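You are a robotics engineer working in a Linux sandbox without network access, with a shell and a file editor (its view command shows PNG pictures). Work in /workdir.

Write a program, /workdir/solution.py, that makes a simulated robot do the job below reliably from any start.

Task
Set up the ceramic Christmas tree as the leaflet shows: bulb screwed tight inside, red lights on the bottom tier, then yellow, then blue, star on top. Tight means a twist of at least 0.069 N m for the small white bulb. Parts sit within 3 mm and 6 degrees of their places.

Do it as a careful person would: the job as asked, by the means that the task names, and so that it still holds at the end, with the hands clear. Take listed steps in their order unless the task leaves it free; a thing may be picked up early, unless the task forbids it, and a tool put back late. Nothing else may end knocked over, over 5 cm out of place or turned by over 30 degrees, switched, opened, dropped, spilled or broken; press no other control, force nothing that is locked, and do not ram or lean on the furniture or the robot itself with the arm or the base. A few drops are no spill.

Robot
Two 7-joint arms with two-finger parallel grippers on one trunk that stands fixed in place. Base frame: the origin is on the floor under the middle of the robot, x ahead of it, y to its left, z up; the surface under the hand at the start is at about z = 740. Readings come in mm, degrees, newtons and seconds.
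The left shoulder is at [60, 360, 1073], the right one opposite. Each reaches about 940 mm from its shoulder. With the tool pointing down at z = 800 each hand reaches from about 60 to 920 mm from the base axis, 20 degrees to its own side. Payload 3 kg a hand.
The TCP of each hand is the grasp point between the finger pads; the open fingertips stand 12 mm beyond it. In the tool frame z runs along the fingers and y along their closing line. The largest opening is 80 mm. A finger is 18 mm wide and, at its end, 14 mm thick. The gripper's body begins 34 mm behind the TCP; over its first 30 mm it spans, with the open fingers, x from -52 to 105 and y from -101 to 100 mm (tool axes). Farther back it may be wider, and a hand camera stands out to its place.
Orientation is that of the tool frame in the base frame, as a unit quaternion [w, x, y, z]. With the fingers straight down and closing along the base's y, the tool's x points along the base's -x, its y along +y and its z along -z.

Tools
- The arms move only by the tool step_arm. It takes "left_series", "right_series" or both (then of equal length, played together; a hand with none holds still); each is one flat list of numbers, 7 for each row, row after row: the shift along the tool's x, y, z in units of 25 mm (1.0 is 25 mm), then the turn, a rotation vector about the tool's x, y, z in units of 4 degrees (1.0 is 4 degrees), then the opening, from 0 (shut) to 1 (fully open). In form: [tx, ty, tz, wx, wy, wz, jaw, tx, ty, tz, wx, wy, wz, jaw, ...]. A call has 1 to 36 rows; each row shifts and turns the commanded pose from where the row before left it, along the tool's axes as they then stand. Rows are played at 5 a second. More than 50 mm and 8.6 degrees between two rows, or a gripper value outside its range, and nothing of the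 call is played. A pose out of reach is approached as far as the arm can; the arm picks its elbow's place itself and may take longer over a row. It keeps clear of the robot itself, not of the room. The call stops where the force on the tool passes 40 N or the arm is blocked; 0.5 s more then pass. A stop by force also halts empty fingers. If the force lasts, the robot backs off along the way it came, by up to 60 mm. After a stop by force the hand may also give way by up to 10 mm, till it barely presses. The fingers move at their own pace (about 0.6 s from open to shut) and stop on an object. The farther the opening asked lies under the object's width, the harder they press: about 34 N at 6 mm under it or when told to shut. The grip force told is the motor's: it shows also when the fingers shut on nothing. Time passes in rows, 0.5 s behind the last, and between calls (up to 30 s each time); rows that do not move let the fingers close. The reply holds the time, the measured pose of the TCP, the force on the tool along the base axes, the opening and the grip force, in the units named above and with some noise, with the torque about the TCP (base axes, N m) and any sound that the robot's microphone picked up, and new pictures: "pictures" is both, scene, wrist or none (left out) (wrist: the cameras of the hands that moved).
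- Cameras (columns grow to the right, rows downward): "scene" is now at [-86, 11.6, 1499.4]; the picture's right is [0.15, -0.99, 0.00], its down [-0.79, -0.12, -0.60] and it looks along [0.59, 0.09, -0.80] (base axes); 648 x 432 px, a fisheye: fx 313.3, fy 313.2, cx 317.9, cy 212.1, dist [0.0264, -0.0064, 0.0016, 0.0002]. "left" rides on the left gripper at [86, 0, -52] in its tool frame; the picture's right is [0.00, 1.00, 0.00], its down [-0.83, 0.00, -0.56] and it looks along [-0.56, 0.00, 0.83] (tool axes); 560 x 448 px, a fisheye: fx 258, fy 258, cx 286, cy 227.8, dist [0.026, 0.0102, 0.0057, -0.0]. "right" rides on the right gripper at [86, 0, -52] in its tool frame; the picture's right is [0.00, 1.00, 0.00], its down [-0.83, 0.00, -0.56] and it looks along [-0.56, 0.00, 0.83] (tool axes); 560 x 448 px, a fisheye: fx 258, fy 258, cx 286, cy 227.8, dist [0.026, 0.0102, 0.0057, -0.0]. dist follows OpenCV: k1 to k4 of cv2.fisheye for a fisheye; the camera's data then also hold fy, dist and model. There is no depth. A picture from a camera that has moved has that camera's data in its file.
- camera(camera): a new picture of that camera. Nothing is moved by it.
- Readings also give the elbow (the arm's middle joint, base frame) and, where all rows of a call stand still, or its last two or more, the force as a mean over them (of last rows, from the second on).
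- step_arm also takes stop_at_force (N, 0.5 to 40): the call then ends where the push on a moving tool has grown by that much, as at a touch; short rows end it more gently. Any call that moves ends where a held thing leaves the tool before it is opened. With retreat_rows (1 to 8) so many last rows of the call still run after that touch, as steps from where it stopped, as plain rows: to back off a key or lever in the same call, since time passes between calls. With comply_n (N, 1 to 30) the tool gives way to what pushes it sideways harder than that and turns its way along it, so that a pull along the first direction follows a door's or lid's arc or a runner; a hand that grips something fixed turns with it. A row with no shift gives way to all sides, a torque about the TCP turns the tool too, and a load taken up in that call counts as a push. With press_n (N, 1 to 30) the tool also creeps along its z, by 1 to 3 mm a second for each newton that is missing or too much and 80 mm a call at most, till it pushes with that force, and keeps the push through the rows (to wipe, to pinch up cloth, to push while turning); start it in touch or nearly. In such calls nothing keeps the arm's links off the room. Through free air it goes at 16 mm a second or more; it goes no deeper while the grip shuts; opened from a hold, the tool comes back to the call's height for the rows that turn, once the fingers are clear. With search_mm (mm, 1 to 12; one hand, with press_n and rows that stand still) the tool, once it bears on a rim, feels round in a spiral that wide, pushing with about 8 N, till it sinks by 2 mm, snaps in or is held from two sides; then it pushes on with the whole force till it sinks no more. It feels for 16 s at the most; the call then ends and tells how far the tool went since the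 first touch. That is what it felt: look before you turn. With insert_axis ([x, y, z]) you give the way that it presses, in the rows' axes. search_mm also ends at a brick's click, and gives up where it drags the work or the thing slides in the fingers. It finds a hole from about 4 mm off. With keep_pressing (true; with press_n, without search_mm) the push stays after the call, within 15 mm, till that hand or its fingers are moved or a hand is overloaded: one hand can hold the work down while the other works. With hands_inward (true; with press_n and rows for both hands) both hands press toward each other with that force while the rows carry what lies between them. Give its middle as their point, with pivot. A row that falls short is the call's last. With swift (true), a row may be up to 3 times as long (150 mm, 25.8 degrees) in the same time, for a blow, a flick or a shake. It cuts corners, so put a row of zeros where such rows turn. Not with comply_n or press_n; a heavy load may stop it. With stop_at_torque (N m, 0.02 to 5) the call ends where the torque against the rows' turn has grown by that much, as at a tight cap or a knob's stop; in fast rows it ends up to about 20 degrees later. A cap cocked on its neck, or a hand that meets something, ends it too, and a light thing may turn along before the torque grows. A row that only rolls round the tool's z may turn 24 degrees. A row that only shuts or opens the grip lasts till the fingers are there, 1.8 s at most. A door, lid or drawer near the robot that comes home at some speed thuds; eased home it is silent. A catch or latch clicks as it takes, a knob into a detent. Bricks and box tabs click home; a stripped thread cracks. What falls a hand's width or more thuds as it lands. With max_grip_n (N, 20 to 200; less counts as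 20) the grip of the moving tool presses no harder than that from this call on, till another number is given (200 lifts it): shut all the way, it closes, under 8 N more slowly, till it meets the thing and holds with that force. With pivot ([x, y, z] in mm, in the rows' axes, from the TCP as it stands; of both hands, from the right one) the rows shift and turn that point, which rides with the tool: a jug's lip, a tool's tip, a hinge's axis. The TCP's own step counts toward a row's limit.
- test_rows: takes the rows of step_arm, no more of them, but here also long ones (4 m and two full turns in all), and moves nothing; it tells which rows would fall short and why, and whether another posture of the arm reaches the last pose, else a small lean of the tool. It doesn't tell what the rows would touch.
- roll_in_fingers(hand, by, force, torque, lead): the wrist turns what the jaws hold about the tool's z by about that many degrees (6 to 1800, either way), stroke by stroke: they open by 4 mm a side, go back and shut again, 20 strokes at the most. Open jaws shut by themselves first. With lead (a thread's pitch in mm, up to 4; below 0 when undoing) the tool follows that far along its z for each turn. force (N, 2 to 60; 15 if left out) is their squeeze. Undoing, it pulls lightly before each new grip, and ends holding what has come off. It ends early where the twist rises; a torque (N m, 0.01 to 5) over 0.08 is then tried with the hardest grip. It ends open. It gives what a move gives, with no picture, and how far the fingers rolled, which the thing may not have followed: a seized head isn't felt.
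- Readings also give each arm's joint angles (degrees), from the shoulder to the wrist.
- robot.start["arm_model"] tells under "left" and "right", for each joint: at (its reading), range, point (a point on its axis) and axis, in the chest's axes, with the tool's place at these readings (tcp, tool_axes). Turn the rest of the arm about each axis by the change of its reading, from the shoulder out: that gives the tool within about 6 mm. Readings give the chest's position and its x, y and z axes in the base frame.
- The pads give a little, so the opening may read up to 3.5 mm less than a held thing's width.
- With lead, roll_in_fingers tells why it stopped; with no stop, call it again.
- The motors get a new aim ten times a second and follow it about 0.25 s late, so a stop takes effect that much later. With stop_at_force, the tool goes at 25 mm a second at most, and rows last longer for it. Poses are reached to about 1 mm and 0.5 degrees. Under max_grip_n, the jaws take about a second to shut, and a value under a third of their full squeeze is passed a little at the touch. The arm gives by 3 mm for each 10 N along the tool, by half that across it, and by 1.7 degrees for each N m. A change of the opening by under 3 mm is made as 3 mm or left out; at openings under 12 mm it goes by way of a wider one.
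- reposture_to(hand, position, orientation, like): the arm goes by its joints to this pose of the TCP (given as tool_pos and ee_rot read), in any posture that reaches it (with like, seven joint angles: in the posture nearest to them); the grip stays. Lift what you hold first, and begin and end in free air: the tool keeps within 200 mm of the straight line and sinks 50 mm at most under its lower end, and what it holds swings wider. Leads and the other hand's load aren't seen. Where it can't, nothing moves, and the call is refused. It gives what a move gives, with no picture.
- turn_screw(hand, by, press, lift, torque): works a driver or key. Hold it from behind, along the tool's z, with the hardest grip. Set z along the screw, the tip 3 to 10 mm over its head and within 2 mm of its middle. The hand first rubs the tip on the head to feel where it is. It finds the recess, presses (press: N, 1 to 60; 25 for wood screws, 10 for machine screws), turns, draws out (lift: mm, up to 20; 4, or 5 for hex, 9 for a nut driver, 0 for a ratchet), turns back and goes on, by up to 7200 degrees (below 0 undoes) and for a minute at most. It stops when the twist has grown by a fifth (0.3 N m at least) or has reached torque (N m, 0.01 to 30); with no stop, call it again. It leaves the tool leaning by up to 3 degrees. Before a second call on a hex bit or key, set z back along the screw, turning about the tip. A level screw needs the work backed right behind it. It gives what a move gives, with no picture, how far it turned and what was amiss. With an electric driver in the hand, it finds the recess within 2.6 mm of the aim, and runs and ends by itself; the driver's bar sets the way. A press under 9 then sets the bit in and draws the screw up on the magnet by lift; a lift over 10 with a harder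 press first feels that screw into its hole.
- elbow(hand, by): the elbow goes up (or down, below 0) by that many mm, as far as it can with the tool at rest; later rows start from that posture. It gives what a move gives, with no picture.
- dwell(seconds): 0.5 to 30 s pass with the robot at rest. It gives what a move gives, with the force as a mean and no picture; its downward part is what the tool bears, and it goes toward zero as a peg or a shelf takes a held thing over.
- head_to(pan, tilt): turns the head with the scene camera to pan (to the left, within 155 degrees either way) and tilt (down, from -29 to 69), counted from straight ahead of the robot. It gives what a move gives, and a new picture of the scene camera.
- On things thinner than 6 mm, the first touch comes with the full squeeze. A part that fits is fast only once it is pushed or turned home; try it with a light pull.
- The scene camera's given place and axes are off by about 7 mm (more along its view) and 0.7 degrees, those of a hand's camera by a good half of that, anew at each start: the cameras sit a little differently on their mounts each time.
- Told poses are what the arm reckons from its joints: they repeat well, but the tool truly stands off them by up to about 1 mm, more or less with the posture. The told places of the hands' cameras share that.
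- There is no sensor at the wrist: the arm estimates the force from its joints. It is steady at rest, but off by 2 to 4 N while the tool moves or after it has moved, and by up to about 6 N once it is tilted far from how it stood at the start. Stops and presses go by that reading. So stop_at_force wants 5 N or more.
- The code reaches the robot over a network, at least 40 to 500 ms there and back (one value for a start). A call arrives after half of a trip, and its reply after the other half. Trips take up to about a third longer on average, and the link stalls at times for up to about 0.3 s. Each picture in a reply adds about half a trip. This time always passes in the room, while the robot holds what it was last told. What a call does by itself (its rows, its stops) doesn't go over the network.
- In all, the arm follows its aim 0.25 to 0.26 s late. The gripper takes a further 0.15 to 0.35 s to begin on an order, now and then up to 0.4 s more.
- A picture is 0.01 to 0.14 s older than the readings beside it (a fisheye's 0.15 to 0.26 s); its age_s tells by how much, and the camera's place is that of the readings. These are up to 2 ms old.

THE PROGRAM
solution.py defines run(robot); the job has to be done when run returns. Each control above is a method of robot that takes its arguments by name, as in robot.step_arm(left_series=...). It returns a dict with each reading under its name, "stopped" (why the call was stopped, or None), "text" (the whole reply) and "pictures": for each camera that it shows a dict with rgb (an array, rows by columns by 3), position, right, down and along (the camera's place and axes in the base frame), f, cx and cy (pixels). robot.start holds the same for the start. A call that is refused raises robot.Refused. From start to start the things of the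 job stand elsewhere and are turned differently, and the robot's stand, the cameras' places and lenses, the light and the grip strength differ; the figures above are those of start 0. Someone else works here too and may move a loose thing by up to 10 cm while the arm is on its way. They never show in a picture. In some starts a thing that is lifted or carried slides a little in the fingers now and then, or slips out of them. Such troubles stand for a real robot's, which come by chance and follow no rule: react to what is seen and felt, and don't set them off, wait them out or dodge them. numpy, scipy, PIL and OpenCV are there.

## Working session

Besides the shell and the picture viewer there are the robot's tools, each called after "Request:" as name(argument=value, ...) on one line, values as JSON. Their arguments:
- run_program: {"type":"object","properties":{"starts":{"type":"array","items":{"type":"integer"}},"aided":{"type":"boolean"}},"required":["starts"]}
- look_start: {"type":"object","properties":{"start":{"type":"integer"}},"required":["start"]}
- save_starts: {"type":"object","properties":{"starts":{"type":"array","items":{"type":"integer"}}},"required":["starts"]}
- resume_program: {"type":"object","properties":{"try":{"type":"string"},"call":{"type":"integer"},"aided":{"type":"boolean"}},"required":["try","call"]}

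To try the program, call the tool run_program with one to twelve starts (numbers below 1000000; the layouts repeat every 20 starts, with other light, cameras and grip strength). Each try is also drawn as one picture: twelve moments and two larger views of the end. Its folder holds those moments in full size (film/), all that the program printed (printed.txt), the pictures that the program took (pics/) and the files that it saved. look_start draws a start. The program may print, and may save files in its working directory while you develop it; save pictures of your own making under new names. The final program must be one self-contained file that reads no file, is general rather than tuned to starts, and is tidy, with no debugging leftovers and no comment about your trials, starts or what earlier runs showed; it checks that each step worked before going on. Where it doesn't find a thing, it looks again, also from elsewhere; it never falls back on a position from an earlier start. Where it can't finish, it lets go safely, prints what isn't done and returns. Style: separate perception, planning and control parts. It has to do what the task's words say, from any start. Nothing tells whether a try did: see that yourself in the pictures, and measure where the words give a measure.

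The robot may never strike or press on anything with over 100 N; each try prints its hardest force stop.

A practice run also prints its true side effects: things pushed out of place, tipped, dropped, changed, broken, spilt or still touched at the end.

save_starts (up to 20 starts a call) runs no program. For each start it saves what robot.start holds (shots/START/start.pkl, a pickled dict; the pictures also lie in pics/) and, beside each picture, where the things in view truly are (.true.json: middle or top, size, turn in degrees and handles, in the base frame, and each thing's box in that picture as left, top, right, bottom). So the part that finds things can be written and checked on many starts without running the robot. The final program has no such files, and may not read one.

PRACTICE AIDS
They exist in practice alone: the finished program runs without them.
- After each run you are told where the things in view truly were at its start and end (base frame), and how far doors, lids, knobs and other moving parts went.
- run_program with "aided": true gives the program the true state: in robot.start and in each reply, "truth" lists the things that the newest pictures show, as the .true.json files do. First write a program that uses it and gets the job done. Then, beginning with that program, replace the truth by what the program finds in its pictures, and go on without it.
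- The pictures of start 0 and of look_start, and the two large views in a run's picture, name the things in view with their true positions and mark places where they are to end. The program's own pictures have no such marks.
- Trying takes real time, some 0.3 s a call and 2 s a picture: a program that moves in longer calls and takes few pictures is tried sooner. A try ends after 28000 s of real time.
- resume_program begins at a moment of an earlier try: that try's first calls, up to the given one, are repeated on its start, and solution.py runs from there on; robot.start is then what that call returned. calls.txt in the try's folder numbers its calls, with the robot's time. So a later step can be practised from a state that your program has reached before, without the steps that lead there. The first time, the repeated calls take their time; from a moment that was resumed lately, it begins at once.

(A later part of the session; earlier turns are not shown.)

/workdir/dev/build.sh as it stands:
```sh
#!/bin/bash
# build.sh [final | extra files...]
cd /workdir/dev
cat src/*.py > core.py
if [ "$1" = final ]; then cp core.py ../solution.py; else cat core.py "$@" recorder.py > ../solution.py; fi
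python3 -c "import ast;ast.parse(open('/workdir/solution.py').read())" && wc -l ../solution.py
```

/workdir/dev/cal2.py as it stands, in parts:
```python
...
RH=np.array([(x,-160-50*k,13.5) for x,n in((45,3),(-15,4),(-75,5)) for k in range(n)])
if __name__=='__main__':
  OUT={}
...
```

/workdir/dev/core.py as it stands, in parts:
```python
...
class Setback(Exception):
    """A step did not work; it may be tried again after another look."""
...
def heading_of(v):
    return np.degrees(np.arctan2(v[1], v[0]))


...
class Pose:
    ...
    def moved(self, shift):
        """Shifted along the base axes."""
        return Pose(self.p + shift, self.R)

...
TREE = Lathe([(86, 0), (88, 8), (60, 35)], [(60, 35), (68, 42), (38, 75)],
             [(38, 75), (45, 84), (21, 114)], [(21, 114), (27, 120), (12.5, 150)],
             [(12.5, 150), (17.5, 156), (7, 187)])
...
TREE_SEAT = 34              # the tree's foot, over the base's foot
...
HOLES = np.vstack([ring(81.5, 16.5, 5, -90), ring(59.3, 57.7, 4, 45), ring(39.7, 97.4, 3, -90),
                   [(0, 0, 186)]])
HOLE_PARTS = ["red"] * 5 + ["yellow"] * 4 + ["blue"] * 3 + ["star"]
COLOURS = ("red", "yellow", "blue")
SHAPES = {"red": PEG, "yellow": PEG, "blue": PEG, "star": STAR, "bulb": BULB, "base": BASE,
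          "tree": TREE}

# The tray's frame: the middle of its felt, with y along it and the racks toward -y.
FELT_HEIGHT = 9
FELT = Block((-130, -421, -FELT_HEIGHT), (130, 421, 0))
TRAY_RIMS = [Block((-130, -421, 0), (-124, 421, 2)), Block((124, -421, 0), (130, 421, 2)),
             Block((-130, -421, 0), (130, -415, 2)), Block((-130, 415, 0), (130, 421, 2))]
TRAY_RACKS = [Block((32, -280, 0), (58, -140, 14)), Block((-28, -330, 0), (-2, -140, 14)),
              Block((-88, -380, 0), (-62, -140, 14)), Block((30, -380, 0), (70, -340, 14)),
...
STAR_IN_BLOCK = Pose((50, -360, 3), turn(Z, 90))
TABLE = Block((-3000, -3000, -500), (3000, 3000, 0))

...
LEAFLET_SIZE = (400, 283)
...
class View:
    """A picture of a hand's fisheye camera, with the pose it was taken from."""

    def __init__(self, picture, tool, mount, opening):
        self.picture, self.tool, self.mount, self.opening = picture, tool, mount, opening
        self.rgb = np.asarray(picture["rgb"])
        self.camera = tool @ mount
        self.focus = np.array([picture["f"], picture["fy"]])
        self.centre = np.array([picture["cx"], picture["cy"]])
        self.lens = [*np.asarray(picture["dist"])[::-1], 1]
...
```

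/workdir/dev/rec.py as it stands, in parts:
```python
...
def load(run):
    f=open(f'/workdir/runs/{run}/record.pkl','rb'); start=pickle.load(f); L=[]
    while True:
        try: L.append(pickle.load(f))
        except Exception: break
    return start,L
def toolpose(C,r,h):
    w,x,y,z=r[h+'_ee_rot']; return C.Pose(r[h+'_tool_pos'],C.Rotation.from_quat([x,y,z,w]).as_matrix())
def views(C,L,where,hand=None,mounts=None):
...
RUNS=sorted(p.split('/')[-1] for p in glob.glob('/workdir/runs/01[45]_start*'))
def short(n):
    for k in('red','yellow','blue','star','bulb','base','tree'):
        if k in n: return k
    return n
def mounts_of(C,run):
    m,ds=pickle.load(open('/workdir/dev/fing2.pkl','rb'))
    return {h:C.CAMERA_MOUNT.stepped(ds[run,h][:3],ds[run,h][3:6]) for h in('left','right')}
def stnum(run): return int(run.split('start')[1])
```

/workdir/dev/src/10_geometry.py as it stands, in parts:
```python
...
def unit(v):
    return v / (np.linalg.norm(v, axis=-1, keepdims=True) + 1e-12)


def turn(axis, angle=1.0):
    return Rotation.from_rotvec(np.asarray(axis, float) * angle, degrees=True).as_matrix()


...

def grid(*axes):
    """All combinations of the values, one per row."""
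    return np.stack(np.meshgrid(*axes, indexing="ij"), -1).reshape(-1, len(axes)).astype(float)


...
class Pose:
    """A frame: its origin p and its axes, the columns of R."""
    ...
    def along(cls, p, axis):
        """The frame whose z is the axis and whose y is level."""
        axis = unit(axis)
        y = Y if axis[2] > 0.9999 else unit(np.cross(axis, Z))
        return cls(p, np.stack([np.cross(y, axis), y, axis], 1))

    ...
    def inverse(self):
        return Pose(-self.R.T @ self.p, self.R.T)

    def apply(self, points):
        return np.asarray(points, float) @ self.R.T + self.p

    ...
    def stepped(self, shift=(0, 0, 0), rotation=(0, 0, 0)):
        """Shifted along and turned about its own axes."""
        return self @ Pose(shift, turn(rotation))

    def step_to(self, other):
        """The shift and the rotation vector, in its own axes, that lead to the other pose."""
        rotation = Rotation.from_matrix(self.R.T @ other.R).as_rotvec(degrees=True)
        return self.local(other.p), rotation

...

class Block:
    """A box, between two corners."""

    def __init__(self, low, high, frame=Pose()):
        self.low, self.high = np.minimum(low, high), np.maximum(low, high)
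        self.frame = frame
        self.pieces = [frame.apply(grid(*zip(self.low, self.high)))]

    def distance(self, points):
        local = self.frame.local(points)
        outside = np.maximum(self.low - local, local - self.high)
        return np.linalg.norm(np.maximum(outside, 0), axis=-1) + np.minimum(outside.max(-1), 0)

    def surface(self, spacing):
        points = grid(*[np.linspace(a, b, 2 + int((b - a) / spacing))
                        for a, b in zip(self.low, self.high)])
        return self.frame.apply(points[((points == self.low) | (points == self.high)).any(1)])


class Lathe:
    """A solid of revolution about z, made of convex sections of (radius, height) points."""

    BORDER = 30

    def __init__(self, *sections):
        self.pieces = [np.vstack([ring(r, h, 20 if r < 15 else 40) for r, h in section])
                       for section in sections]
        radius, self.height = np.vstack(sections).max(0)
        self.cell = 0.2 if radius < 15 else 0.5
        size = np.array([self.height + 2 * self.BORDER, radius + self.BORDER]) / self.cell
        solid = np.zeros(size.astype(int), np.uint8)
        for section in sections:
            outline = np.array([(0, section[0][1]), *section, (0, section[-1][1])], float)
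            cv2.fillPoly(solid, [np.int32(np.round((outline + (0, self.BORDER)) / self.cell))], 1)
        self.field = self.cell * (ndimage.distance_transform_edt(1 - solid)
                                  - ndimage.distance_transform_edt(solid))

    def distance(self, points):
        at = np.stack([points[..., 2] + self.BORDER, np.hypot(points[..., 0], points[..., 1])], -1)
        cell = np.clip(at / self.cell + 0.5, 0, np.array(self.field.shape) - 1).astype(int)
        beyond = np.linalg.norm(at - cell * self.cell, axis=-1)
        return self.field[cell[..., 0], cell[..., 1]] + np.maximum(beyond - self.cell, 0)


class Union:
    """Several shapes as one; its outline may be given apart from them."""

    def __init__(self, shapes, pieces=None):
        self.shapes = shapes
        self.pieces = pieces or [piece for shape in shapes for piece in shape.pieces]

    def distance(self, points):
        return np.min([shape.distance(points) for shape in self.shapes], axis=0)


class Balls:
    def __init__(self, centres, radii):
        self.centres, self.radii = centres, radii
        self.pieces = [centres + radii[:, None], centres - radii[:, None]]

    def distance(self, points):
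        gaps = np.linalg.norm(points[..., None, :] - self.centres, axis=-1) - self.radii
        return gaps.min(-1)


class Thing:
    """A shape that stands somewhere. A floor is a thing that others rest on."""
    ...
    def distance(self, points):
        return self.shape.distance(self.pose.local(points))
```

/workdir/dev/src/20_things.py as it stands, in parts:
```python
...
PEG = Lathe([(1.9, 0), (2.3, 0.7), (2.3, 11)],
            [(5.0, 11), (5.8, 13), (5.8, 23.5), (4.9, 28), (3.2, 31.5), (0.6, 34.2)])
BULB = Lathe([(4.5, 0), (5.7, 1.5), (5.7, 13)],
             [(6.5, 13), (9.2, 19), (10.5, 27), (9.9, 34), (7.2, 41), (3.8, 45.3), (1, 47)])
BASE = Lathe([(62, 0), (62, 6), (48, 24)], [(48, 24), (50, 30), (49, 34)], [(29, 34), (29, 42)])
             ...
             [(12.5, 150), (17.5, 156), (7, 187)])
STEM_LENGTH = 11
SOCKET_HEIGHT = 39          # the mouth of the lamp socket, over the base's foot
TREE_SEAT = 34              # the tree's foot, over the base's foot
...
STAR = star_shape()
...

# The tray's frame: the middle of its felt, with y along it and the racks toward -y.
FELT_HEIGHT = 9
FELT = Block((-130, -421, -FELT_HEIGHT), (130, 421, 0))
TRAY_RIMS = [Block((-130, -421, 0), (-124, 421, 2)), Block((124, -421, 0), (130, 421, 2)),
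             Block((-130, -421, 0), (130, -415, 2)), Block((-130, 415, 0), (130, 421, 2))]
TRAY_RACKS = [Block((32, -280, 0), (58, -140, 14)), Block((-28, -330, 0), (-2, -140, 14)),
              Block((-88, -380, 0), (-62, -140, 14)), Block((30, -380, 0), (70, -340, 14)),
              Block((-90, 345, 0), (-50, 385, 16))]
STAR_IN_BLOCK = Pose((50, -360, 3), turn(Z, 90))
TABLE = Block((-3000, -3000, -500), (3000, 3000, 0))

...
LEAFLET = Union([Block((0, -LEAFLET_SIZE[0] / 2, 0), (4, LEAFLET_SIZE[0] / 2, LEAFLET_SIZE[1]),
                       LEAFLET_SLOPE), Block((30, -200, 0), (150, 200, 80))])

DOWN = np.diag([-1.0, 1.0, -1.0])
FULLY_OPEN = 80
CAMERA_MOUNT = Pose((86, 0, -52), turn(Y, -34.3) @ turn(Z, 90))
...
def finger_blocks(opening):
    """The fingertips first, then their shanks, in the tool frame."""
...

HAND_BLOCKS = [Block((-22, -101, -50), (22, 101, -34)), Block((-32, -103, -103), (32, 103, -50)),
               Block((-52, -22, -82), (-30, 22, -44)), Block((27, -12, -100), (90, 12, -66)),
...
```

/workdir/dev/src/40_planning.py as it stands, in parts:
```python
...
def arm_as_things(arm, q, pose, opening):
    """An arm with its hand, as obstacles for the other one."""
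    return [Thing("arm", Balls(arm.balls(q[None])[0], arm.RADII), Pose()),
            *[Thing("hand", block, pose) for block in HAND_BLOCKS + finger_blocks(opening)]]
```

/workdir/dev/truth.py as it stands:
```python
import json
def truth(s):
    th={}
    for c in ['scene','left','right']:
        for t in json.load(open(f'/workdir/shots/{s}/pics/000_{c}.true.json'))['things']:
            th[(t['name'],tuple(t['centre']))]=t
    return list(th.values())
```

```bash
cd /workdir/dev; python3 - <<'E'
import re
s=open('src/10_geometry.py').read()
s=s.replace('''class Block:
    """A box, between two corners."""
''','''class Shape:
    """A solid with convex pieces (sets of points) and a distance(points)."""

    def hides(self, eye, points):
        """Which of the points lie behind it, as seen from the eye."""
        lines = points[..., None, :] + np.linspace(0, 1, 60)[:, None] * (eye - points)[..., None, :]
        return self.distance(lines).min(-1) < 0


class Block(Shape):
    """A box, between two corners."""
''')
s=s.replace('''    def surface(self, spacing):''','''    def hides(self, eye, points):
        eye = self.frame.local(eye)
        ways = self.frame.local(points) - eye + 1e-9
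        low, high = (self.low - eye) / ways, (self.high - eye) / ways
        enters, leaves = np.minimum(low, high).max(-1), np.maximum(low, high).min(-1)
        return (enters < leaves) & (enters < 1) & (leaves > 0)

    def surface(self, spacing):''')
s=s.replace('class Lathe:','class Lathe(Shape):').replace('class Union:','class Union(Shape):').replace('class Balls:','class Balls(Shape):')
s=s.replace('''        return self.shape.distance(self.pose.local(points))
''','''        return self.shape.distance(self.pose.local(points))

    def hides(self, eye, points):
        return self.shape.hides(self.pose.local(eye), self.pose.local(points))
''')
s=s.replace('''def grid(*axes):''','''def ramp(values, low, high):
    return np.clip((values - low) / (high - low), 0, 1)


def grid(*axes):''')
open('src/10_geometry.py','w').write(s)
s=open('src/20_things.py').read()
a=s.index("# The tray's frame"); b=s.index("STAR_IN_BLOCK")
s=s[:a]+'''# The tray's frame: the middle of its felt, with y along it and the racks toward -y.
TRAY_HEIGHT = 9
TRAY = Block((-130, -421, -TRAY_HEIGHT), (130, 421, 0))
RACKS = [Block((32, -280, 0), (58, -140, 14)), Block((-28, -330, 0), (-2, -140, 14)),
         Block((-88, -380, 0), (-62, -140, 14)), Block((30, -380, 0), (70, -340, 14)),
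         Block((-90, 345, 0), (-50, 385, 16))]
'''+s[b:]
s=s.replace("STAR_IN_BLOCK = Pose((50, -360, 3), turn(Z, 90))\n","")
s=s.replace("STEM_LENGTH = 11\n","SOCKET = Lathe([(10, 34), (10, 39)])\nSTEM_LENGTH = 11\n")
s=s.replace('''HAND_BLOCKS = [''','''# Edges of the hand that its camera sees: from, to, and the way toward the dark side. Those of a
# finger count their y from its pad's face.
FINGER_EDGES = [((8.7, 9.26, -4), (8.7, 9.26, 7), -Y), ((8.7, 14.38, -4), (8.7, 14.38, 7), Y),
                ((8.7, 11, 9.5), (8.7, 12.7, 9.5), Z), ((9.5, 16.93, -9), (9.5, 23.46, -19), Y),
                ((10.3, 25.28, -24), (10.3, 25.28, -29), Y), ((-8.1, 2, -6.1), (-8.1, 7, -6.1), X)]
BODY_EDGE = ((14.3, 4, -34.8), (14.3, 85, -34.8), Z)

HAND_BLOCKS = [''')
open('src/20_things.py','w').write(s)
E
cat > src/30_perception.py <<'E'
# ======================================================================================
# Perception
# ======================================================================================

def feature_map(rgb, name):
    """How much each pixel looks like the named feature; an edge of it is a step of about 1."""
    red, green, blue = np.log(cv2.GaussianBlur(np.float32(rgb), (0, 0), 0.6) + 8).transpose(2, 0, 1)
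    warm, cold = red - green, blue - green
    if name == "red":
        return ramp(warm, 0.5, 1.1)
    if name == "blue":
        return ramp(cold, 0.25, 0.65)
    if name == "gold":
        return ramp(-cold, 0.75, 1.15) * ramp(warm, -0.1, 0.1) * ramp(-warm, -1.1, -0.8)
    if name == "green":
        return ramp(-warm, 0.15, 0.4) * ramp(-cold, 0.1, 0.3)
    if name == "wood":
        return ramp(-cold, 0.22, 0.42) * ramp(warm, 0.02, 0.12)
    if name == "white":
        plain = ramp(cold, -0.35, -0.25) * ramp(-cold, -0.3, -0.15)
        return plain * ramp(blue - cv2.morphologyEx(blue, cv2.MORPH_OPEN, np.ones((31, 31))), .2, .5)
    if name == "pale":
        return ramp(blue - np.median(blue), 0.25, 0.55)
    if name in ("bright", "dark"):
        return np.exp(blue / 2) * (0.3 if name == "bright" else -0.3)
    if name == "hole":
        return dark_spots(np.exp(np.minimum(red, green))) / 15
    raise KeyError(name)


def dark_spots(image):
    """The least curvature of the brightness, at the scale where it is greatest."""
    answers = []
    for scale in (1.0, 1.5, 2.2, 3.2):
        smooth = cv2.GaussianBlur(image, (0, 0), scale)
        xx, xy, yy = (cv2.Sobel(smooth, -1, 2 - k, k) / 4 for k in range(3))
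        answers.append(((xx + yy) / 2 - np.hypot((xx - yy) / 2, xy)) * scale ** 2)
    return np.max(answers, 0)


class View:
    """A picture of a hand's fisheye camera, with the pose it was taken from."""

    IMAGE_CIRCLE = 275

    def __init__(self, picture, tool, mount, opening):
        self.rgb, self.tool, self.opening = np.asarray(picture["rgb"]), tool, opening
        self.camera = tool @ mount
        self.focus = np.array([picture["f"], picture["fy"]])
        self.centre = np.array([picture["cx"], picture["cy"]])
        self.lens = [*np.asarray(picture["dist"])[::-1], 1]
        self.screens = hand_as_things(tool, opening, HAND_BLOCKS[:1])
        self.maps = {}

    def project(self, points):
        local = self.camera.local(points)
        off_axis = np.hypot(local[..., 0], local[..., 1]) + 1e-9
        angle = np.arctan2(off_axis, local[..., 2])
        scale = angle * np.polyval(self.lens, angle ** 2) / off_axis
        return local[..., :2] * scale[..., None] * self.focus + self.centre

    def rays(self, pixels):
        flat = (np.asarray(pixels, float) - self.centre) / self.focus
        angle = bent = np.linalg.norm(flat, axis=-1, keepdims=True) + 1e-9
        for _ in range(6):
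            angle = bent / np.polyval(self.lens, angle ** 2)
        return np.concatenate([flat / bent * np.sin(angle), np.cos(angle)], -1) @ self.camera.R.T

    def sees(self, points, others=()):
        """Which points are in the picture, and hidden neither by a hand nor by the other things."""
        pixels = self.project(points)
        seen = ((pixels > 3) & (pixels < np.subtract(self.rgb.shape[1::-1], 4))).all(-1)
        seen &= np.linalg.norm(pixels - self.centre, axis=-1) < self.IMAGE_CIRCLE
        for thing in (*self.screens, *others):
            seen[seen] = ~thing.hides(self.camera.p, points[seen])
        return seen

    def map(self, feature):
        if feature not in self.maps:
            self.maps[feature] = feature_map(self.rgb, feature)
        return self.maps[feature]

    def sample(self, feature, pixels):
        return ndimage.map_coordinates(self.map(feature), [pixels[..., 1], pixels[..., 0]], order=1)

    def normals(self, points, along):
        """Unit vectors in the picture, across the lines through the points."""
        tangents = unit(self.project(points + 0.05 * unit(along)) - self.project(points))
        return tangents[:, ::-1] * (1, -1)

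    def trace(self, feature, points, normals, reach):
        """Where, along the normals, the feature ends, and how sharply it does (0 to 1)."""
        pixels, offsets = self.project(points), np.arange(-reach - 2, reach + 2.1, 0.5)
        profiles = self.sample(feature, pixels[:, None] + offsets[:, None] * normals[:, None])
        fall = -6 * ndimage.gaussian_filter1d(profiles, 1.5, axis=1, order=1)
        best = 4 + (fall * (1 - 0.5 * (offsets / (reach + 2)) ** 2))[:, 4:-4].argmax(1)
        before, at, after = (fall[np.arange(len(best)), best + k] for k in (-1, 0, 1))
        nudge = np.clip((after - before) / np.maximum(4 * at - 2 * (before + after), 1e-6), -1, 1)
        return pixels + (offsets[best] + nudge / 2)[:, None] * normals, ramp(at, 0.15, 0.6)


def vote(views, feature, points, others=()):
    """How much of the feature the views show at the points, and how many of them see each."""
    seen = np.array([view.sees(points, others) for view in views])
    values = np.array([view.sample(feature, view.project(points)) for view in views])
    return (values * seen).sum(0) / np.maximum(seen.sum(0), 1), seen.sum(0)


# ---- Fitting models to edges

def silhouette(view, pose, pieces):
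    """For each convex piece, points on its outline that no other one covers, with their normals."""
    pieces = [pose.apply(piece) for piece in pieces]
    eye = Pose.along(view.camera.p, np.vstack(pieces).mean(0) - view.camera.p)

    def flatten(points):
        local = eye.local(points)
        return local[:, :2] / np.maximum(local[:, 2:], 1)

    loops = [piece[cv2.convexHull(np.float32(flatten(piece)), returnPoints=False).ravel()]
             for piece in pieces]
    outlines = []
    for loop in loops:
        sides = np.roll(loop, -1, 0) - loop
        lengths = np.linalg.norm(view.project(loop + sides) - view.project(loop), axis=1)
        marks = np.linspace(0, lengths.sum(), int(np.clip(lengths.sum() / 2.5, 12, 120)), False)
        position = np.interp(marks + 1e-3, np.r_[0, lengths.cumsum()], np.arange(len(loop) + 1))
        side = np.minimum(position.astype(int), len(loop) - 1)
        points = loop[side] + (position - side)[:, None] * sides[side]
        free = np.ones(len(points), bool)
        for other in (flatten(other) for other in loops if other is not loop):
            outward = unit(np.roll(other, -1, 0) - other)[:, ::-1] * (1, -1)
            outside = np.einsum("nkd,kd->nk", flatten(points)[:, None] - other, outward).max(1)
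            free &= outside > 0.7 / view.focus[0]
        outlines.append((points[free], view.normals(points[free], sides[side[free]])))
    return outlines


def edges_of(name, others=()):
    """The function that lists a thing's edges in a view: feature, points and outward normals."""
    def edges(view, pose):
        for group in LOOKS[name]:
            features, pieces = zip(*group)
            for feature, (points, normals) in zip(features, silhouette(view, pose, pieces)):
                seen = view.sees(points, others)
                yield feature, points[seen], normals[seen]
    return edges


def solve(misfit, start, spread):
    """The parameters that make the misfits small, and stray from zero by about their spread."""
    return least_squares(lambda x: np.concatenate([*misfit(x), x / spread]), start,
                         loss="soft_l1", x_scale=spread, max_nfev=6).x


def fit_edges(views, edges, place, spread, reaches=(5, 3, 2)):
    """Moves a model, set by place(parameters, view), till its edges lie on those in the views.

    Gives the parameters and the share of its edges that the views bear out.
    """
    def misfit(x):
        poses = {view: place(x, view) for view in views}
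        return [((view.project(poses[view].apply(points)) - found) * normals).sum(1) * sharpness * 2
                for view, points, found, normals, sharpness in traces]

    x, spread = np.zeros(len(spread)), np.array(spread, float)
    for reach in reaches:
        traces = []
        for view in views:
            pose = place(x, view)
            for feature, points, normals in edges(view, pose):
                found, sharpness = view.trace(feature, points, normals, reach)
                traces.append((view, pose.local(points), found, normals, sharpness))
        if sum(len(trace[1]) for trace in traces) < 8:
            return x, 0.0
        x = solve(misfit, x, spread)
    sharpness = np.concatenate([trace[-1] for trace in traces])
    return x, np.mean((sharpness > 0.3) & (np.abs(np.concatenate(misfit(x))) < 2.5 * sharpness))


def adjusted(pose, x, pivot):
    """The pose, shifted by x[:3] and turned by x[3:6] about the pivot, in the outer frame's axes."""
    rotation = turn(x[3:6])
    return Pose(pivot + x[:3] + rotation @ (pose.p - pivot), rotation @ pose.R)


def fit_thing(views, thing, spread, reaches=(5, 3, 2), others=()):
    """The thing's pose as the views show it, and how well they bear it out."""
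    middle = thing.middle
    x, quality = fit_edges(views, edges_of(thing.name, others),
                           lambda x, view: adjusted(thing.pose, x, middle), spread, reaches)
    return adjusted(thing.pose, x, middle), quality


def fit_mount(views):
    """Where the camera sits on the hand, from views of its fingers at several openings."""
    def edges(view, pose):
        lines = [(*edge, view.opening / 2, 5) for edge in FINGER_EDGES] + [(*BODY_EDGE, 0, 4)]
        for (first, last, dark, shift, count), mirror in itertools.product(lines, (1, -1)):
            flip = np.array([1, mirror, 1])
            points = pose.apply((np.linspace(first, last, count) + shift * Y) * flip)
            normals = view.normals(points, points[-1] - points[0])
            darker = view.project(points + 0.1 * pose.R @ (dark * flip)) - view.project(points)
            yield "bright", points, normals * np.sign((darker * normals).sum(1, keepdims=True))

    def mount(x):
        return CAMERA_MOUNT.stepped(x[:3], x[3:])

    def attempt(rough):
        x, quality = fit_edges(
            views, edges, lambda x, view: view.camera @ mount(rough + x).inverse(),
            (3, 3, 5, 0.3, 0.3, 0.3), (12, 7, 4, 2, 2))
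        return mount(rough + x), quality

    return max((attempt(np.array([dx, dy, 0, 0, 0, 0]))
                for dx, dy in ((0, 0), (4, 0), (-4, 0), (0, 4), (0, -4))), key=lambda fit: fit[1])
E
python3 - <<'E'
s=open('/workdir/dev/src/20_things.py').read()
s=s.replace('''DOWN = np.diag''','''# What shows of each thing: groups of pieces that may cover each other, each with its feature.
LOOKS = {"red": [[("red", piece) for piece in PEG.pieces]],
         "yellow": [[("gold", piece) for piece in PEG.pieces]],
         "blue": [[("blue", piece) for piece in PEG.pieces]],
         "star": [[("gold", piece) for piece in STAR.pieces]],
         "bulb": [[("gold", BULB.pieces[0]), ("bright", BULB.pieces[1])]],
         "base": [[("bright", piece) for piece in BASE.pieces], [("dark", SOCKET.pieces[0])]],
         "tray": [[("wood", block.pieces[0])] for block in (TRAY, *RACKS)],
         "leaflet": [[("bright", LEAFLET.pieces[0])]]}

DOWN = np.diag''')
s=s.rstrip('\n')+'''


def hand_as_things(tool, opening, body=HAND_BLOCKS):
    return [Thing("hand", block, tool) for block in finger_blocks(opening) + body]


'''
open('/workdir/dev/src/20_things.py','w').write(s)
s=open('/workdir/dev/src/40_planning.py').read()
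s=s.replace('''            *[Thing("hand", block, pose) for block in HAND_BLOCKS + finger_blocks(opening)]]''','''            *hand_as_things(pose, opening)]''')
open('/workdir/dev/src/40_planning.py','w').write(s)
E
echo >> src/30_perception.py; echo >> src/30_perception.py; ./build.sh collect1.py
cat > t_mount.py <<'E'
from rec import *; import core as C,time
m,ds=pickle.load(open('fing2.pkl','rb')); cal=pickle.load(open('cal2.pkl','rb'))
E=[];E2=[]
for run in RUNS:
    st,L=load(run)
    for h in('left','right'):
        t=time.time(); M,q=C.fit_mount(views(C,L,'calib',h)); d=np.r_[C.CAMERA_MOUNT.step_to(M)]
        E.append(d-ds[run,h][:6]); E2.append(d-cal[run,h][0]); print(run[-2:],h[0],'%.2f'%q,E[-1].round(2),'%.1fs'%(time.time()-t))
print(np.mean(E,0).round(2),np.std(E,0).round(2)); print('left vs BA',np.mean(E2[::2],0).round(2),np.std(E2[::2],0).round(2))
E
python3 t_mount.py
```

```text
892 ../solution.py
20 l 0.95 [-0.03  0.06 -0.03  0.06  0.03  0.01] 1.1s
20 r 0.99 [-0.16  0.26 -0.11  0.15  0.06 -0.05] 1.1s
21 l 0.78 [-0.15  0.18 -0.03  0.12  0.08 -0.01] 1.3s
21 r 0.99 [ 0.32 -0.46  0.47 -0.33 -0.21 -0.  ] 1.1s
22 l 0.76 [ 0.02 -0.09  0.06 -0.05 -0.03 -0.  ] 1.2s
22 r 1.00 [-0.32 -0.11  0.07 -0.1   0.15 -0.08] 1.1s
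23 l 0.90 [-0.04 -0.   -0.    0.07  0.01 -0.02] 1.2s
23 r 0.99 [-0.14  0.14 -0.07  0.08  0.06 -0.04] 1.1s
26 l 0.91 [-0.09  0.08 -0.03  0.07  0.04 -0.02] 1.2s
26 r 0.97 [-0.39  0.26 -0.07  0.1   0.15 -0.13] 1.2s
30 l 0.89 [-0.15  0.11 -0.03  0.07  0.07 -0.02] 1.2s
30 r 0.99 [-0.39  0.49 -0.19  0.35  0.15 -0.11] 1.1s
31 l 0.97 [-0.13  0.33 -0.15  0.2   0.07 -0.02] 1.1s
31 r 0.95 [-0.17  0.01  0.03  0.02  0.07 -0.06] 1.2s
32 l 0.78 [-0.19 -0.03  0.05  0.01  0.11 -0.01] 1.2s
32 r 0.99 [ 0.14  0.1  -0.04  0.05 -0.08  0.  ] 1.1s
33 l 0.94 [ 0.49 -0.17  0.09 -0.12 -0.19  0.16] 1.1s
33 r 0.98 [ 0.15 -0.1   0.24 -0.03 -0.17 -0.12] 1.2s
34 l 0.98 [ 0.01  0.02 -0.02  0.05  0.    0.01] 1.1s
34 r 0.99 [ 0.06 -0.08  0.02 -0.04 -0.03  0.03] 1.2s
36 l 0.78 [-0.04 -0.11  0.11 -0.04  0.02  0.03] 1.2s
36 r 0.99 [-0.2  -0.18  0.07 -0.11  0.11 -0.  ] 1.1s
37 l 0.97 [ 0.03 -0.08  0.02 -0.02 -0.02 -0.  ] 1.2s
37 r 0.99 [ 0.23 -0.09  0.08 -0.03 -0.12  0.05] 1.2s
[-0.05  0.02  0.02  0.02  0.01 -0.02] [0.2  0.19 0.13 0.13 0.1  0.06]
left vs BA [-0.29  0.08 -0.19  0.03  0.02  0.03] [0.28 0.3  0.3  0.09 0.08 0.07]
```

```bash
cd /workdir/dev; cat > src/32_finding.py <<'E'
# ---- Finding the things

def find_footprint(views, feature, pieces, height, yaws=(0,), others=()):
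    """The level pose at which the pieces, seen from above, match the feature best."""
    cell = 4
    xs, ys = np.arange(*REACH_X, cell), np.arange(*REACH_Y, cell)
    plan = np.float32(vote(views, feature, grid(xs, ys, [height]), others)[0]).reshape(len(xs), -1)
    half = int(np.linalg.norm(np.vstack(pieces)[:, :2], axis=1).max() / cell) + 8
    best = (0.3, None)
    for yaw in yaws:
        inside = np.zeros((2 * half + 1, 2 * half + 1), np.float32)
        for piece in pieces:
            corners = np.int32(np.round((piece @ turn(Z, yaw).T)[:, 1::-1] / cell)) + half
            cv2.fillConvexPoly(inside, cv2.convexHull(corners), 1)
        around = cv2.dilate(inside, np.ones((11, 11))) - cv2.dilate(inside, np.ones((3, 3)))
        match = cv2.filter2D(plan, -1, inside / inside.sum() - around / around.sum(),
                             borderType=cv2.BORDER_CONSTANT)
        i, j = np.unravel_index(match.argmax(), match.shape)
        if match[i, j] > best[0]:
            best = (match[i, j], Pose((xs[i], ys[j], 0), turn(Z, yaw)))
    if best[1] is None:
        raise Setback(f"nothing {feature} of the right size is in sight")
    return best[1]


def confirmed(views, name, pose, spread, reaches, least, others=()):
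    """The thing, fitted to the views from a rough pose; it must show well enough."""
    pose, quality = fit_thing(views, Thing(name, SHAPES[name], pose), spread, reaches, others)
    if quality < least:
        raise Setback(f"the {name} is not to be seen where it was expected")
    return Thing(name, SHAPES[name], pose)


def find_tray(views):
    top = TABLE_HEIGHT + TRAY_HEIGHT
    pose = find_footprint(views, "wood", [rack.pieces[0] for rack in RACKS], top + 12,
                          range(0, 360, 2))
    return confirmed(views, "tray", pose.moved(top * Z), (5, 5, 5, 0.01, 0.01, 1), (8, 5, 3, 2), 0.4)


def find_leaflet(views, table):
    strip = Block((0, -LEAFLET_SIZE[0] / 2, 0), (70, LEAFLET_SIZE[0] / 2, 0))
    pose = find_footprint(views, "pale", strip.pieces, table + 5, range(-60, 61, 3))
    return confirmed(views, "leaflet", pose.moved(table * Z), (15, 15, 0.5, 0.01, 0.01, 4),
                     (16, 10, 5, 3), 0.4)


def find_base(views, table, others):
    pose = find_footprint(views, "pale", BASE.pieces[:1], table + 20, others=others)
    return confirmed(views, "base", pose.moved((table + 5) * Z), (8, 8, 6, 5, 5, 0.01),
                     (10, 7, 4, 3, 2), 0.6, others)


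def holes_in_sight(view, tree, indices):
    """Those of the holes that the view looks into."""
    mouths = tree.pose.apply(HOLES[indices] + 6 * Z)
    steep = unit(view.camera.p - mouths) @ tree.pose.axis > 0.55
    return np.array(indices, int)[steep & view.sees(mouths - 6 * Z) & view.sees(mouths, [tree])]


def darkest_spot(view, pixel, reach):
    """The middle of the clearest hole near the pixel, or None."""
    offsets = grid(*[np.arange(-reach, reach + 0.1, 0.5)] * 2)
    values = view.sample("hole", pixel + offsets)
    best = offsets[values.argmax()]
    if values.max() < 0.35 or np.abs(best).max() == reach:
        return None
    offsets = np.round(pixel + best) + grid(*[np.arange(-2, 3)] * 2)
    values = view.sample("hole", offsets)
    return np.average(offsets, 0, np.maximum(values - 0.6 * values.max(), 0))


def fit_holes(views, tree, indices, spread, pivot=None, reaches=(6, 3)):
    """The tree's pose as its empty holes show it, and the share of them that bear it out."""
    def misfit(x):
        pose = adjusted(tree.pose, x, pivot)
        return [(view.project(pose.apply(HOLES[k])) - pixel) * 2 for view, k, pixel in found]

    pivot = tree.pose.p if pivot is None else pivot
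    x, spread = np.zeros(6), np.array(spread, float)
    expected = [(view, k) for view in views for k in holes_in_sight(view, tree, indices)]
    for reach in reaches:
        pose = adjusted(tree.pose, x, pivot)
        found = [(view, k, darkest_spot(view, view.project(pose.apply(HOLES[k])), reach))
                 for view, k in expected]
        found = [sighting for sighting in found if sighting[2] is not None]
        if not found:
            return tree.pose, 0.0
        x = solve(misfit, x, spread)
    agreeing = np.sum(np.linalg.norm(misfit(x), axis=1) < 4)
    return adjusted(tree.pose, x, pivot), agreeing / len(expected)


def search_tree(views, rough, heights, span, filled):
    """The tree, near the rough place, at the turn where its holes and lights match best."""
    def evidence(view, feature, points):
        spread_out = cv2.dilate(np.clip(view.map(feature), 0, 1), np.ones((5, 5)))
        column, row = np.int32(np.round(view.project(points))).clip(0).T
        return spread_out[row.clip(0, len(spread_out) - 1), column.clip(0, len(spread_out.T) - 1)]

    shifts = np.arange(-span, span + 1, 3)
    places = grid(rough[0] + shifts, rough[1] + shifts, heights)
    yaws = np.arange(0, 360, 3)
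    scores = np.zeros((len(yaws), len(places)))
    for k, part in enumerate(HOLE_PARTS):
        feature, mark = (LOOKS[part][0][0][0], 12 * Z) if k in filled else ("hole", 0)
        marks = np.array([turn(Z, yaw) @ (HOLES[k] + mark) for yaw in yaws])
        for view in views:
            points = (marks[:, None] + places).reshape(-1, 3)
            scores += evidence(view, feature, points).reshape(scores.shape)
    i, j = np.unravel_index(scores.argmax(), scores.shape)
    return Thing("tree", TREE, Pose(places[j], turn(Z, yaws[i])))


def find_tree(views, table, filled, others):
    rough = find_footprint(views, "green", TREE.pieces[:1], table + 35, others=others)
    heights = table + np.array([0, TRAY_HEIGHT, TREE_SEAT, TRAY_HEIGHT + TREE_SEAT])
    tree = search_tree(views, rough.p, heights, 18, filled)
    empty = [k for k in range(len(HOLES)) if k not in filled]
    if empty:
        tree.pose, quality = fit_holes(views, tree, empty, (3, 3, 2, 0.5, 0.5, 2))
        if quality < 0.5:
            raise Setback("the tree's holes are not to be seen")
    return tree


def find_spots(views, feature, widths, heights, others):
    """Places where blobs of such a width line up in the views, the surest first."""
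    lines = []
    for view in views:
        _, _, stats, centres = cv2.connectedComponentsWithStats(np.uint8(view.map(feature) > 0.5))
        for area, ray in zip(stats[1:, cv2.CC_STAT_AREA], view.rays(centres[1:])):
            ranges = (heights - view.camera.p[2]) / min(ray[2], -0.05)
            width = np.sqrt(area) * ranges / view.focus[0]
            points = view.camera.p + ranges[:, None] * ray
            lines.append(points[(width > widths[0]) & (width < widths[1]) & (ranges < 700)])
    spots = []
    for points in filter(len, lines):
        share, count = vote(views, feature, points)
        points = points[share * count > 1.5]
        if len(points):
            share, count = vote(views, feature, points, others)
            evidence = (share - 0.55) * count
            if evidence.max() > 0.7:
                spots.append((evidence.max(), points[evidence > 0.9 * evidence.max()].mean(0)))
    kept = []
    for _, point in sorted(spots, key=lambda spot: -spot[0]):
        if all(np.linalg.norm(point - other) > widths[1] / 2 for other in kept):
            kept.append(point)
    return kept


def identify(views, name, centre, others):
    """The pose of a small part whose bulk lies about the centre, and how well it fits."""
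    shape, bulk = SHAPES[name], BULK[name] * Z
    slopes = [(0, 0)] + [(heading, tilt) for tilt in (45, 90) for heading in range(0, 360, 20)]
    rolls = range(0, 180, 15) if name == "star" else [0]
    turns = [turn(Z, heading) @ turn(Y, tilt) @ turn(Z, roll)
             for heading, tilt in slopes for roll in rolls]
    poses = [Pose(centre - R @ bulk, R) for R in turns]
    scores = np.zeros(len(poses))
    for feature, piece in LOOKS[name][0]:
        core = (0.75 * piece + 0.25 * piece.mean(0))[::1 + len(piece) // 24]
        points = np.array([pose.apply(core) for pose in poses])
        scores += vote(views, "white" if feature == "bright" else feature, points)[0].mean(1)
    upright = int(scores[:len(rolls)].argmax())
    pixels_per_mm = max(view.focus[0] / np.linalg.norm(view.camera.p - centre) for view in views)
    reaches = [max(2, round(2 * mm * pixels_per_mm) / 2) for mm in (5, 3, 1.5, 1)]
    fits = []
    for k in {upright, *np.argsort(-scores)[:3]}:
        sway = 1.5 if k == upright else 20
        pose, quality = fit_thing(views, Thing(name, shape, poses[k]), (4, 4, 4, sway, sway, 20),
                                  reaches, others)
        fits.append((pose, quality + 0.03 * (k == upright)))
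    return max(fits, key=lambda fit: fit[1])


def find_parts(views, name, table, large, racks):
    """All parts of that name that the views show, the best fitting first."""
    feature = "white" if name == "bulb" else LOOKS[name][0][0][0]
    parts = []
    for spot in find_spots(views, feature, BLOB_WIDTHS[name], table + np.arange(3, 250, 2), large):
        open_views = [view for view in views if view.sees(spot[None], large)[0]]
        if len(open_views) >= 2 and all(thing.distance(spot) > 3 for thing in large):
            pose, quality = identify(open_views, name, spot, racks)
            if quality > 0.5:
                parts.append((quality, Thing(name, SHAPES[name], pose)))
    return sorted(parts, key=lambda part: -part[0])


E
python3 - <<'E'
s=open('/workdir/dev/src/20_things.py').read()
a=s.index('SHAPES = {'); b=s.index("# The tray's frame")
s=s[:a]+'\n'+s[b:]
s=s.replace('''# What shows of each''','''SHAPES = {"red": PEG, "yellow": PEG, "blue": PEG, "star": STAR, "bulb": BULB, "base": BASE,
          "tree": TREE, "tray": TRAY, "leaflet": LEAFLET}

# The height of a small part's bulk over its lower end, and the widths of the blob that it makes.
BULK = {"red": 20, "yellow": 20, "blue": 20, "star": 31, "bulb": 29}
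BLOB_WIDTHS = {"red": (6, 24), "yellow": (6, 24), "blue": (6, 24), "star": (12, 45),
               "bulb": (14, 36)}

# What shows of each''')
s=s.replace('''TABLE = Block''','''TABLE_HEIGHT = 740          # roughly; the tray gives it exactly
REACH_X, REACH_Y = (200, 1050), (-720, 720)
TABLE = Block''')
open('/workdir/dev/src/20_things.py','w').write(s)
E
./build.sh collect1.py
cat > t_surv.py <<'E'
from rec import *; import core as C,time
from core import *
def draw(V,things,f='a.png',sel=None,scale=1):
    I=[]
    for v in V if sel is None else [V[k] for k in sel]:
        im=cv2.resize(v.rgb,None,fx=scale,fy=scale,interpolation=cv2.INTER_CUBIC).copy()
        for t in things:
            if t.name=='tree': P=v.project(t.pose.apply(HOLES))
            else: P=np.vstack([v.project(p) for _,p,_ in edges_of(t.name)(v,t.pose)])
            for u in (P+.5)*scale-.5: cv2.circle(im,tuple(np.int32(np.round(u))),0 if t.name!='tree' else 1,(255,0,255),-1)
        I.append(im[::-1,::-1])
    n=3 if len(I)>4 else 2
    while len(I)%n: I.append(I[0]*0)
    cv2.imwrite(f,np.vstack([np.hstack(I[k:k+n]) for k in range(0,len(I),n)])[...,::-1])
if __name__=='__main__':
  for run in sys.argv[1:] or RUNS:
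    st,L=load(run); T=truth(stnum(run)%20); V=views(C,L,'survey',None,mounts_of(C,run)); t0=time.time()
    g=lambda n:[t for t in T if short(t['name'])==n][0]
    star=g('star'); tt=Pose((*star['centre'][:2],752),turn(Z,star['yaw']+90))@Pose((-50,360,-3))
    tray=find_tray(V); table=tray.pose.p[2]-9; out=[tray]
    s='%s tray %s %.1f'%(run[-2:],(tray.pose.p-tt.p).round(1),heading_of(tray.pose.R[:,0])-star['yaw']-90)
    try:
        leaf=find_leaflet(V,table); out+=[leaf]; s+=' leaf %s %.0f'%(leaf.pose.p.round(),heading_of(leaf.pose.R[:,0]))
        tree=find_tree(V,table,(),[leaf]); out+=[tree]; s+=' tree %s %.1f t%.1f'%((tree.pose.p-[*g('tree')['centre'][:2],749]).round(1),heading_of(tree.pose.R[:,0])-g('tree')['yaw'],tree.pose.tilt)
        base=find_base(V,table,[leaf,tree]); out+=[base]; s+=' base %s t%.1f'%((base.middle-g('base')['centre']).round(1),base.pose.tilt)
    except Setback as e: s+=' !! '+str(e)
    print(s,'%.0fs'%(time.time()-t0),flush=True)
    if len(sys.argv)>1: draw(V,out,sel=[1,2,3,6],scale=1.5)
E
python3 t_surv.py
```

```text
1090 ../solution.py
20 tray [-0.1 -1.7  2.1] -0.0 !! the leaflet is not to be seen where it was expected 2s
21 tray [-0.3  0.2  1.9] 0.0 !! the leaflet is not to be seen where it was expected 2s
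22 tray [-1.2 -1.7  1.9] 0.2 !! the leaflet is not to be seen where it was expected 2s
23 tray [ 2.5 -1.1  1.6] -0.5 !! nothing pale of the right size is in sight 2s
26 tray [ 0.9 -1.6  1.6] 0.0 !! the leaflet is not to be seen where it was expected 2s
30 tray [-0.  -1.3  1.6] 0.1 !! nothing pale of the right size is in sight 2s
31 tray [ 0.5 -1.5  1.2] -0.0 !! the leaflet is not to be seen where it was expected 2s
32 tray [-0.7 -0.3  1.4] 0.0 !! the leaflet is not to be seen where it was expected 2s
33 tray [0.2 0.3 1.8] -0.2 leaf [1022.  -26.  742.] 1 tree [ 3.3 -0.1 -0.2] -0.2 t0.1 base [-0.2  0.4  3.7] t3.1 12s
34 tray [ 2.9 -1.2  2. ] -0.4 !! nothing pale of the right size is in sight 2s
36 tray [-0.6 -1.7  1.2] 0.2 !! the leaflet is not to be seen where it was expected 2s
37 tray [-1.5 -0.4  2.1] 0.3 !! the leaflet is not to be seen where it was expected 2s
```

```bash
cd /workdir/dev; cat > leaf0.py <<'E'
from t_surv import *
BA=pickle.load(open('ba2.pkl','rb'))
from cam import tooled
S=[p for p in pickle.load(open('/workdir/runs/004_start0/shots.pkl','rb')) if p['cam']=='left']
d=BA[0,'left'][0]; print(d)
M=mounts_of(C,'014_start20')
V=[View(p,toolpose(C,p['state'],'left'),CAMERA_MOUNT.stepped(d[:3],d[3:]),80) for p in S]
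pose=Pose((817,4,740))
draw(V,[Thing('leaflet',LEAFLET,pose)],sel=[0,3,5,7],scale=1.5)
E
python3 leaf0.py
```

```text
[-5.25673614 -1.98592351  1.92438399 -0.07489108  0.1510447  -0.22996206]
```

View /workdir/dev/a.png

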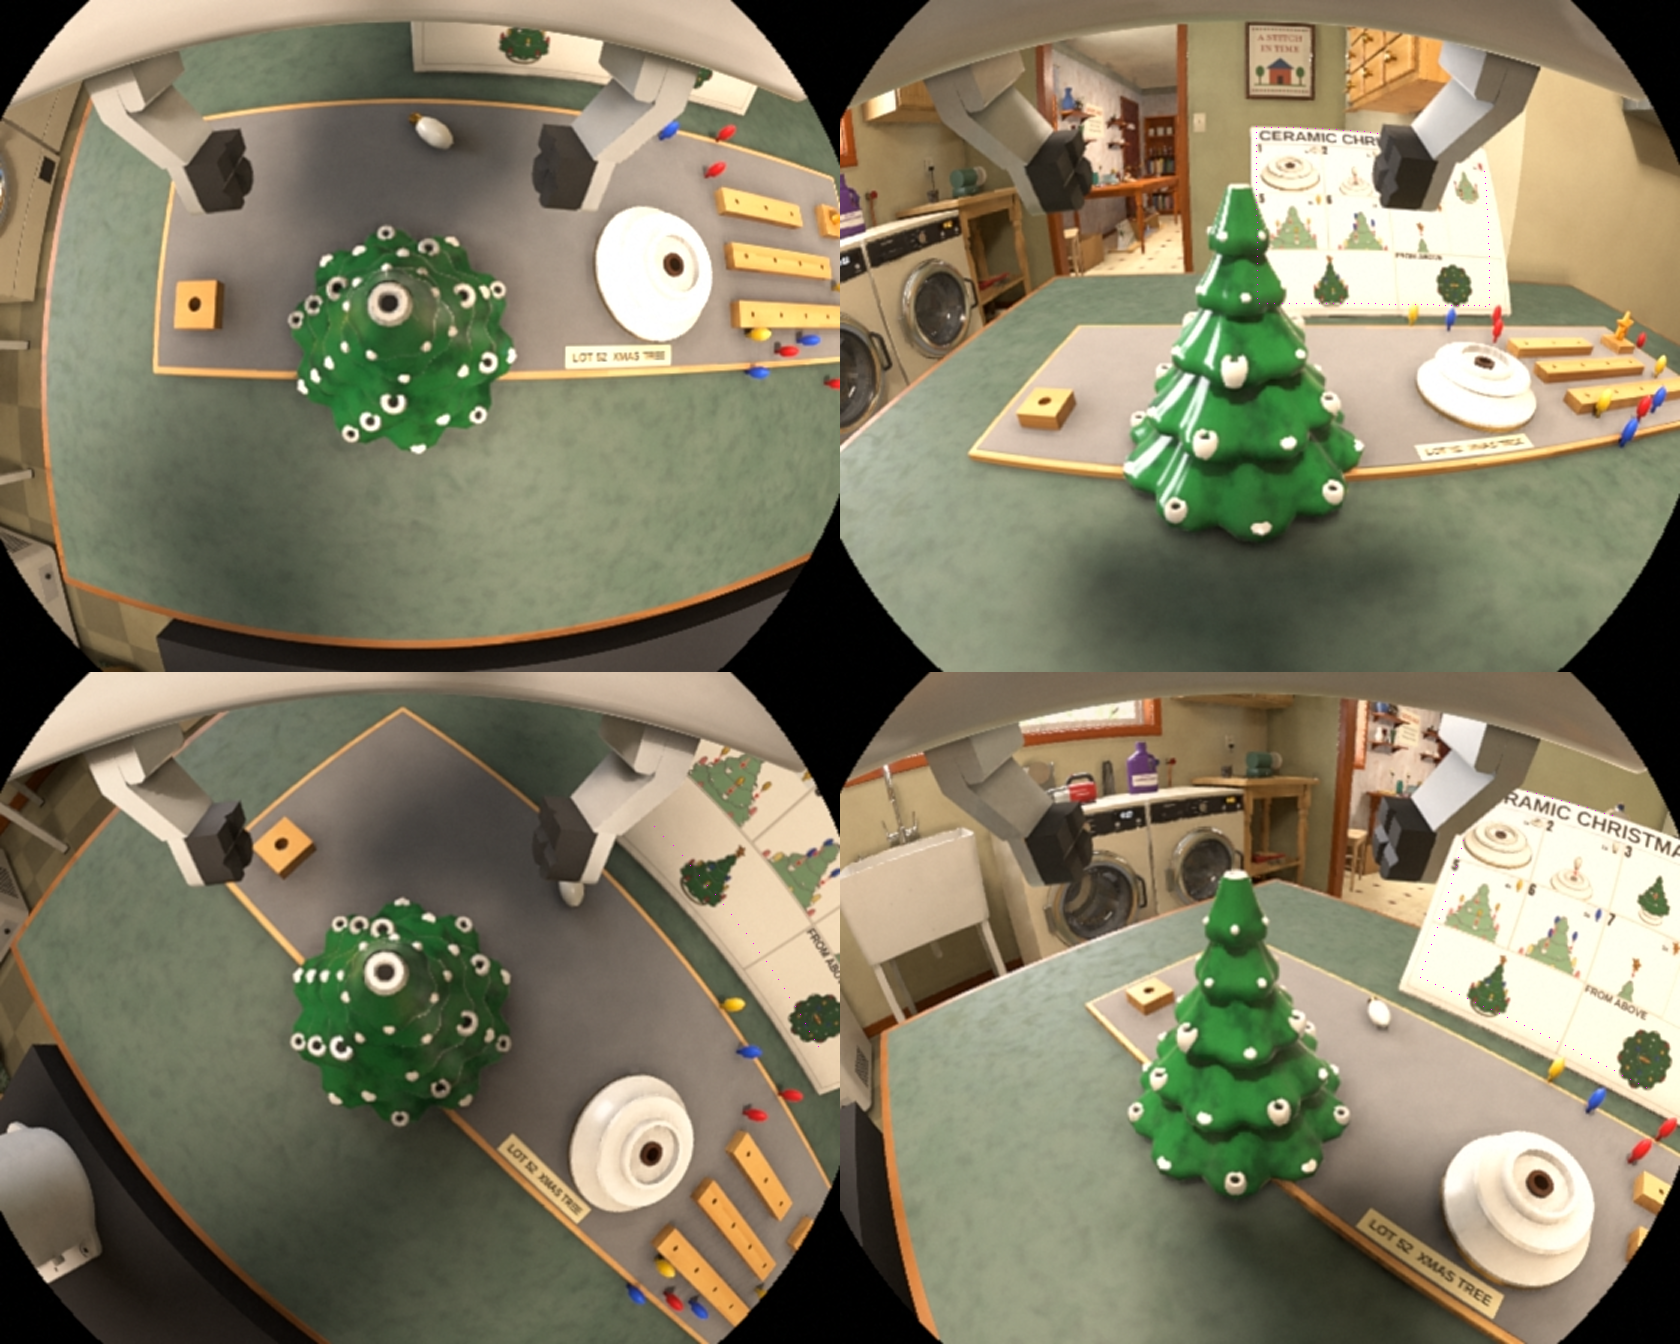

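```bash
cd /workdir/dev; cat >> leaf0.py <<'E'
class Aff(Pose):
    def local(s,p): return (np.asarray(p,float)-s.p)@np.linalg.inv(s.R).T
sheet=Block((0,-200,0),(3,200,283)); C.LOOKS['sheet']=[[('bright',sheet.pieces[0])]]
def place(x,v): return Aff((775+x[0],4+x[1],740+x[2]),turn(Z,x[3])@turn(Y,32+x[4])@np.diag([1,1+x[5]/400,1+x[6]/283]))
tree=Thing('tree',TREE,Pose((494,219,749)))
S2=[p for p in pickle.load(open('/workdir/runs/003_start0/shots.pkl','rb')) if p['cam']=='right']; d=BA[0,'right'][0]
V+=[View(p,toolpose(C,p['state'],'right'),CAMERA_MOUNT.stepped(d[:3],d[3:]),p['state']['right_grip_width']) for p in S2]
x,q=fit_edges(V,edges_of('sheet',[tree]),place,(20,20,5,3,10,20,20),(14,10,8,6,4,3,2,2)); print(x.round(1),q)
draw(V,[Thing('sheet',sheet,place(x,None))],sel=[3,4,7,len(V)-2],scale=1.5)
E
sed -i 's/0 if t.name!=.tree. else 1/1/' t_surv.py; python3 leaf0.py
```

```text
[-5.25673614 -1.98592351  1.92438399 -0.07489108  0.1510447  -0.22996206]
[-8.6 -3.4  5.   2.2 -2.4 20.1 -6.9] 0.8224889450410613
```

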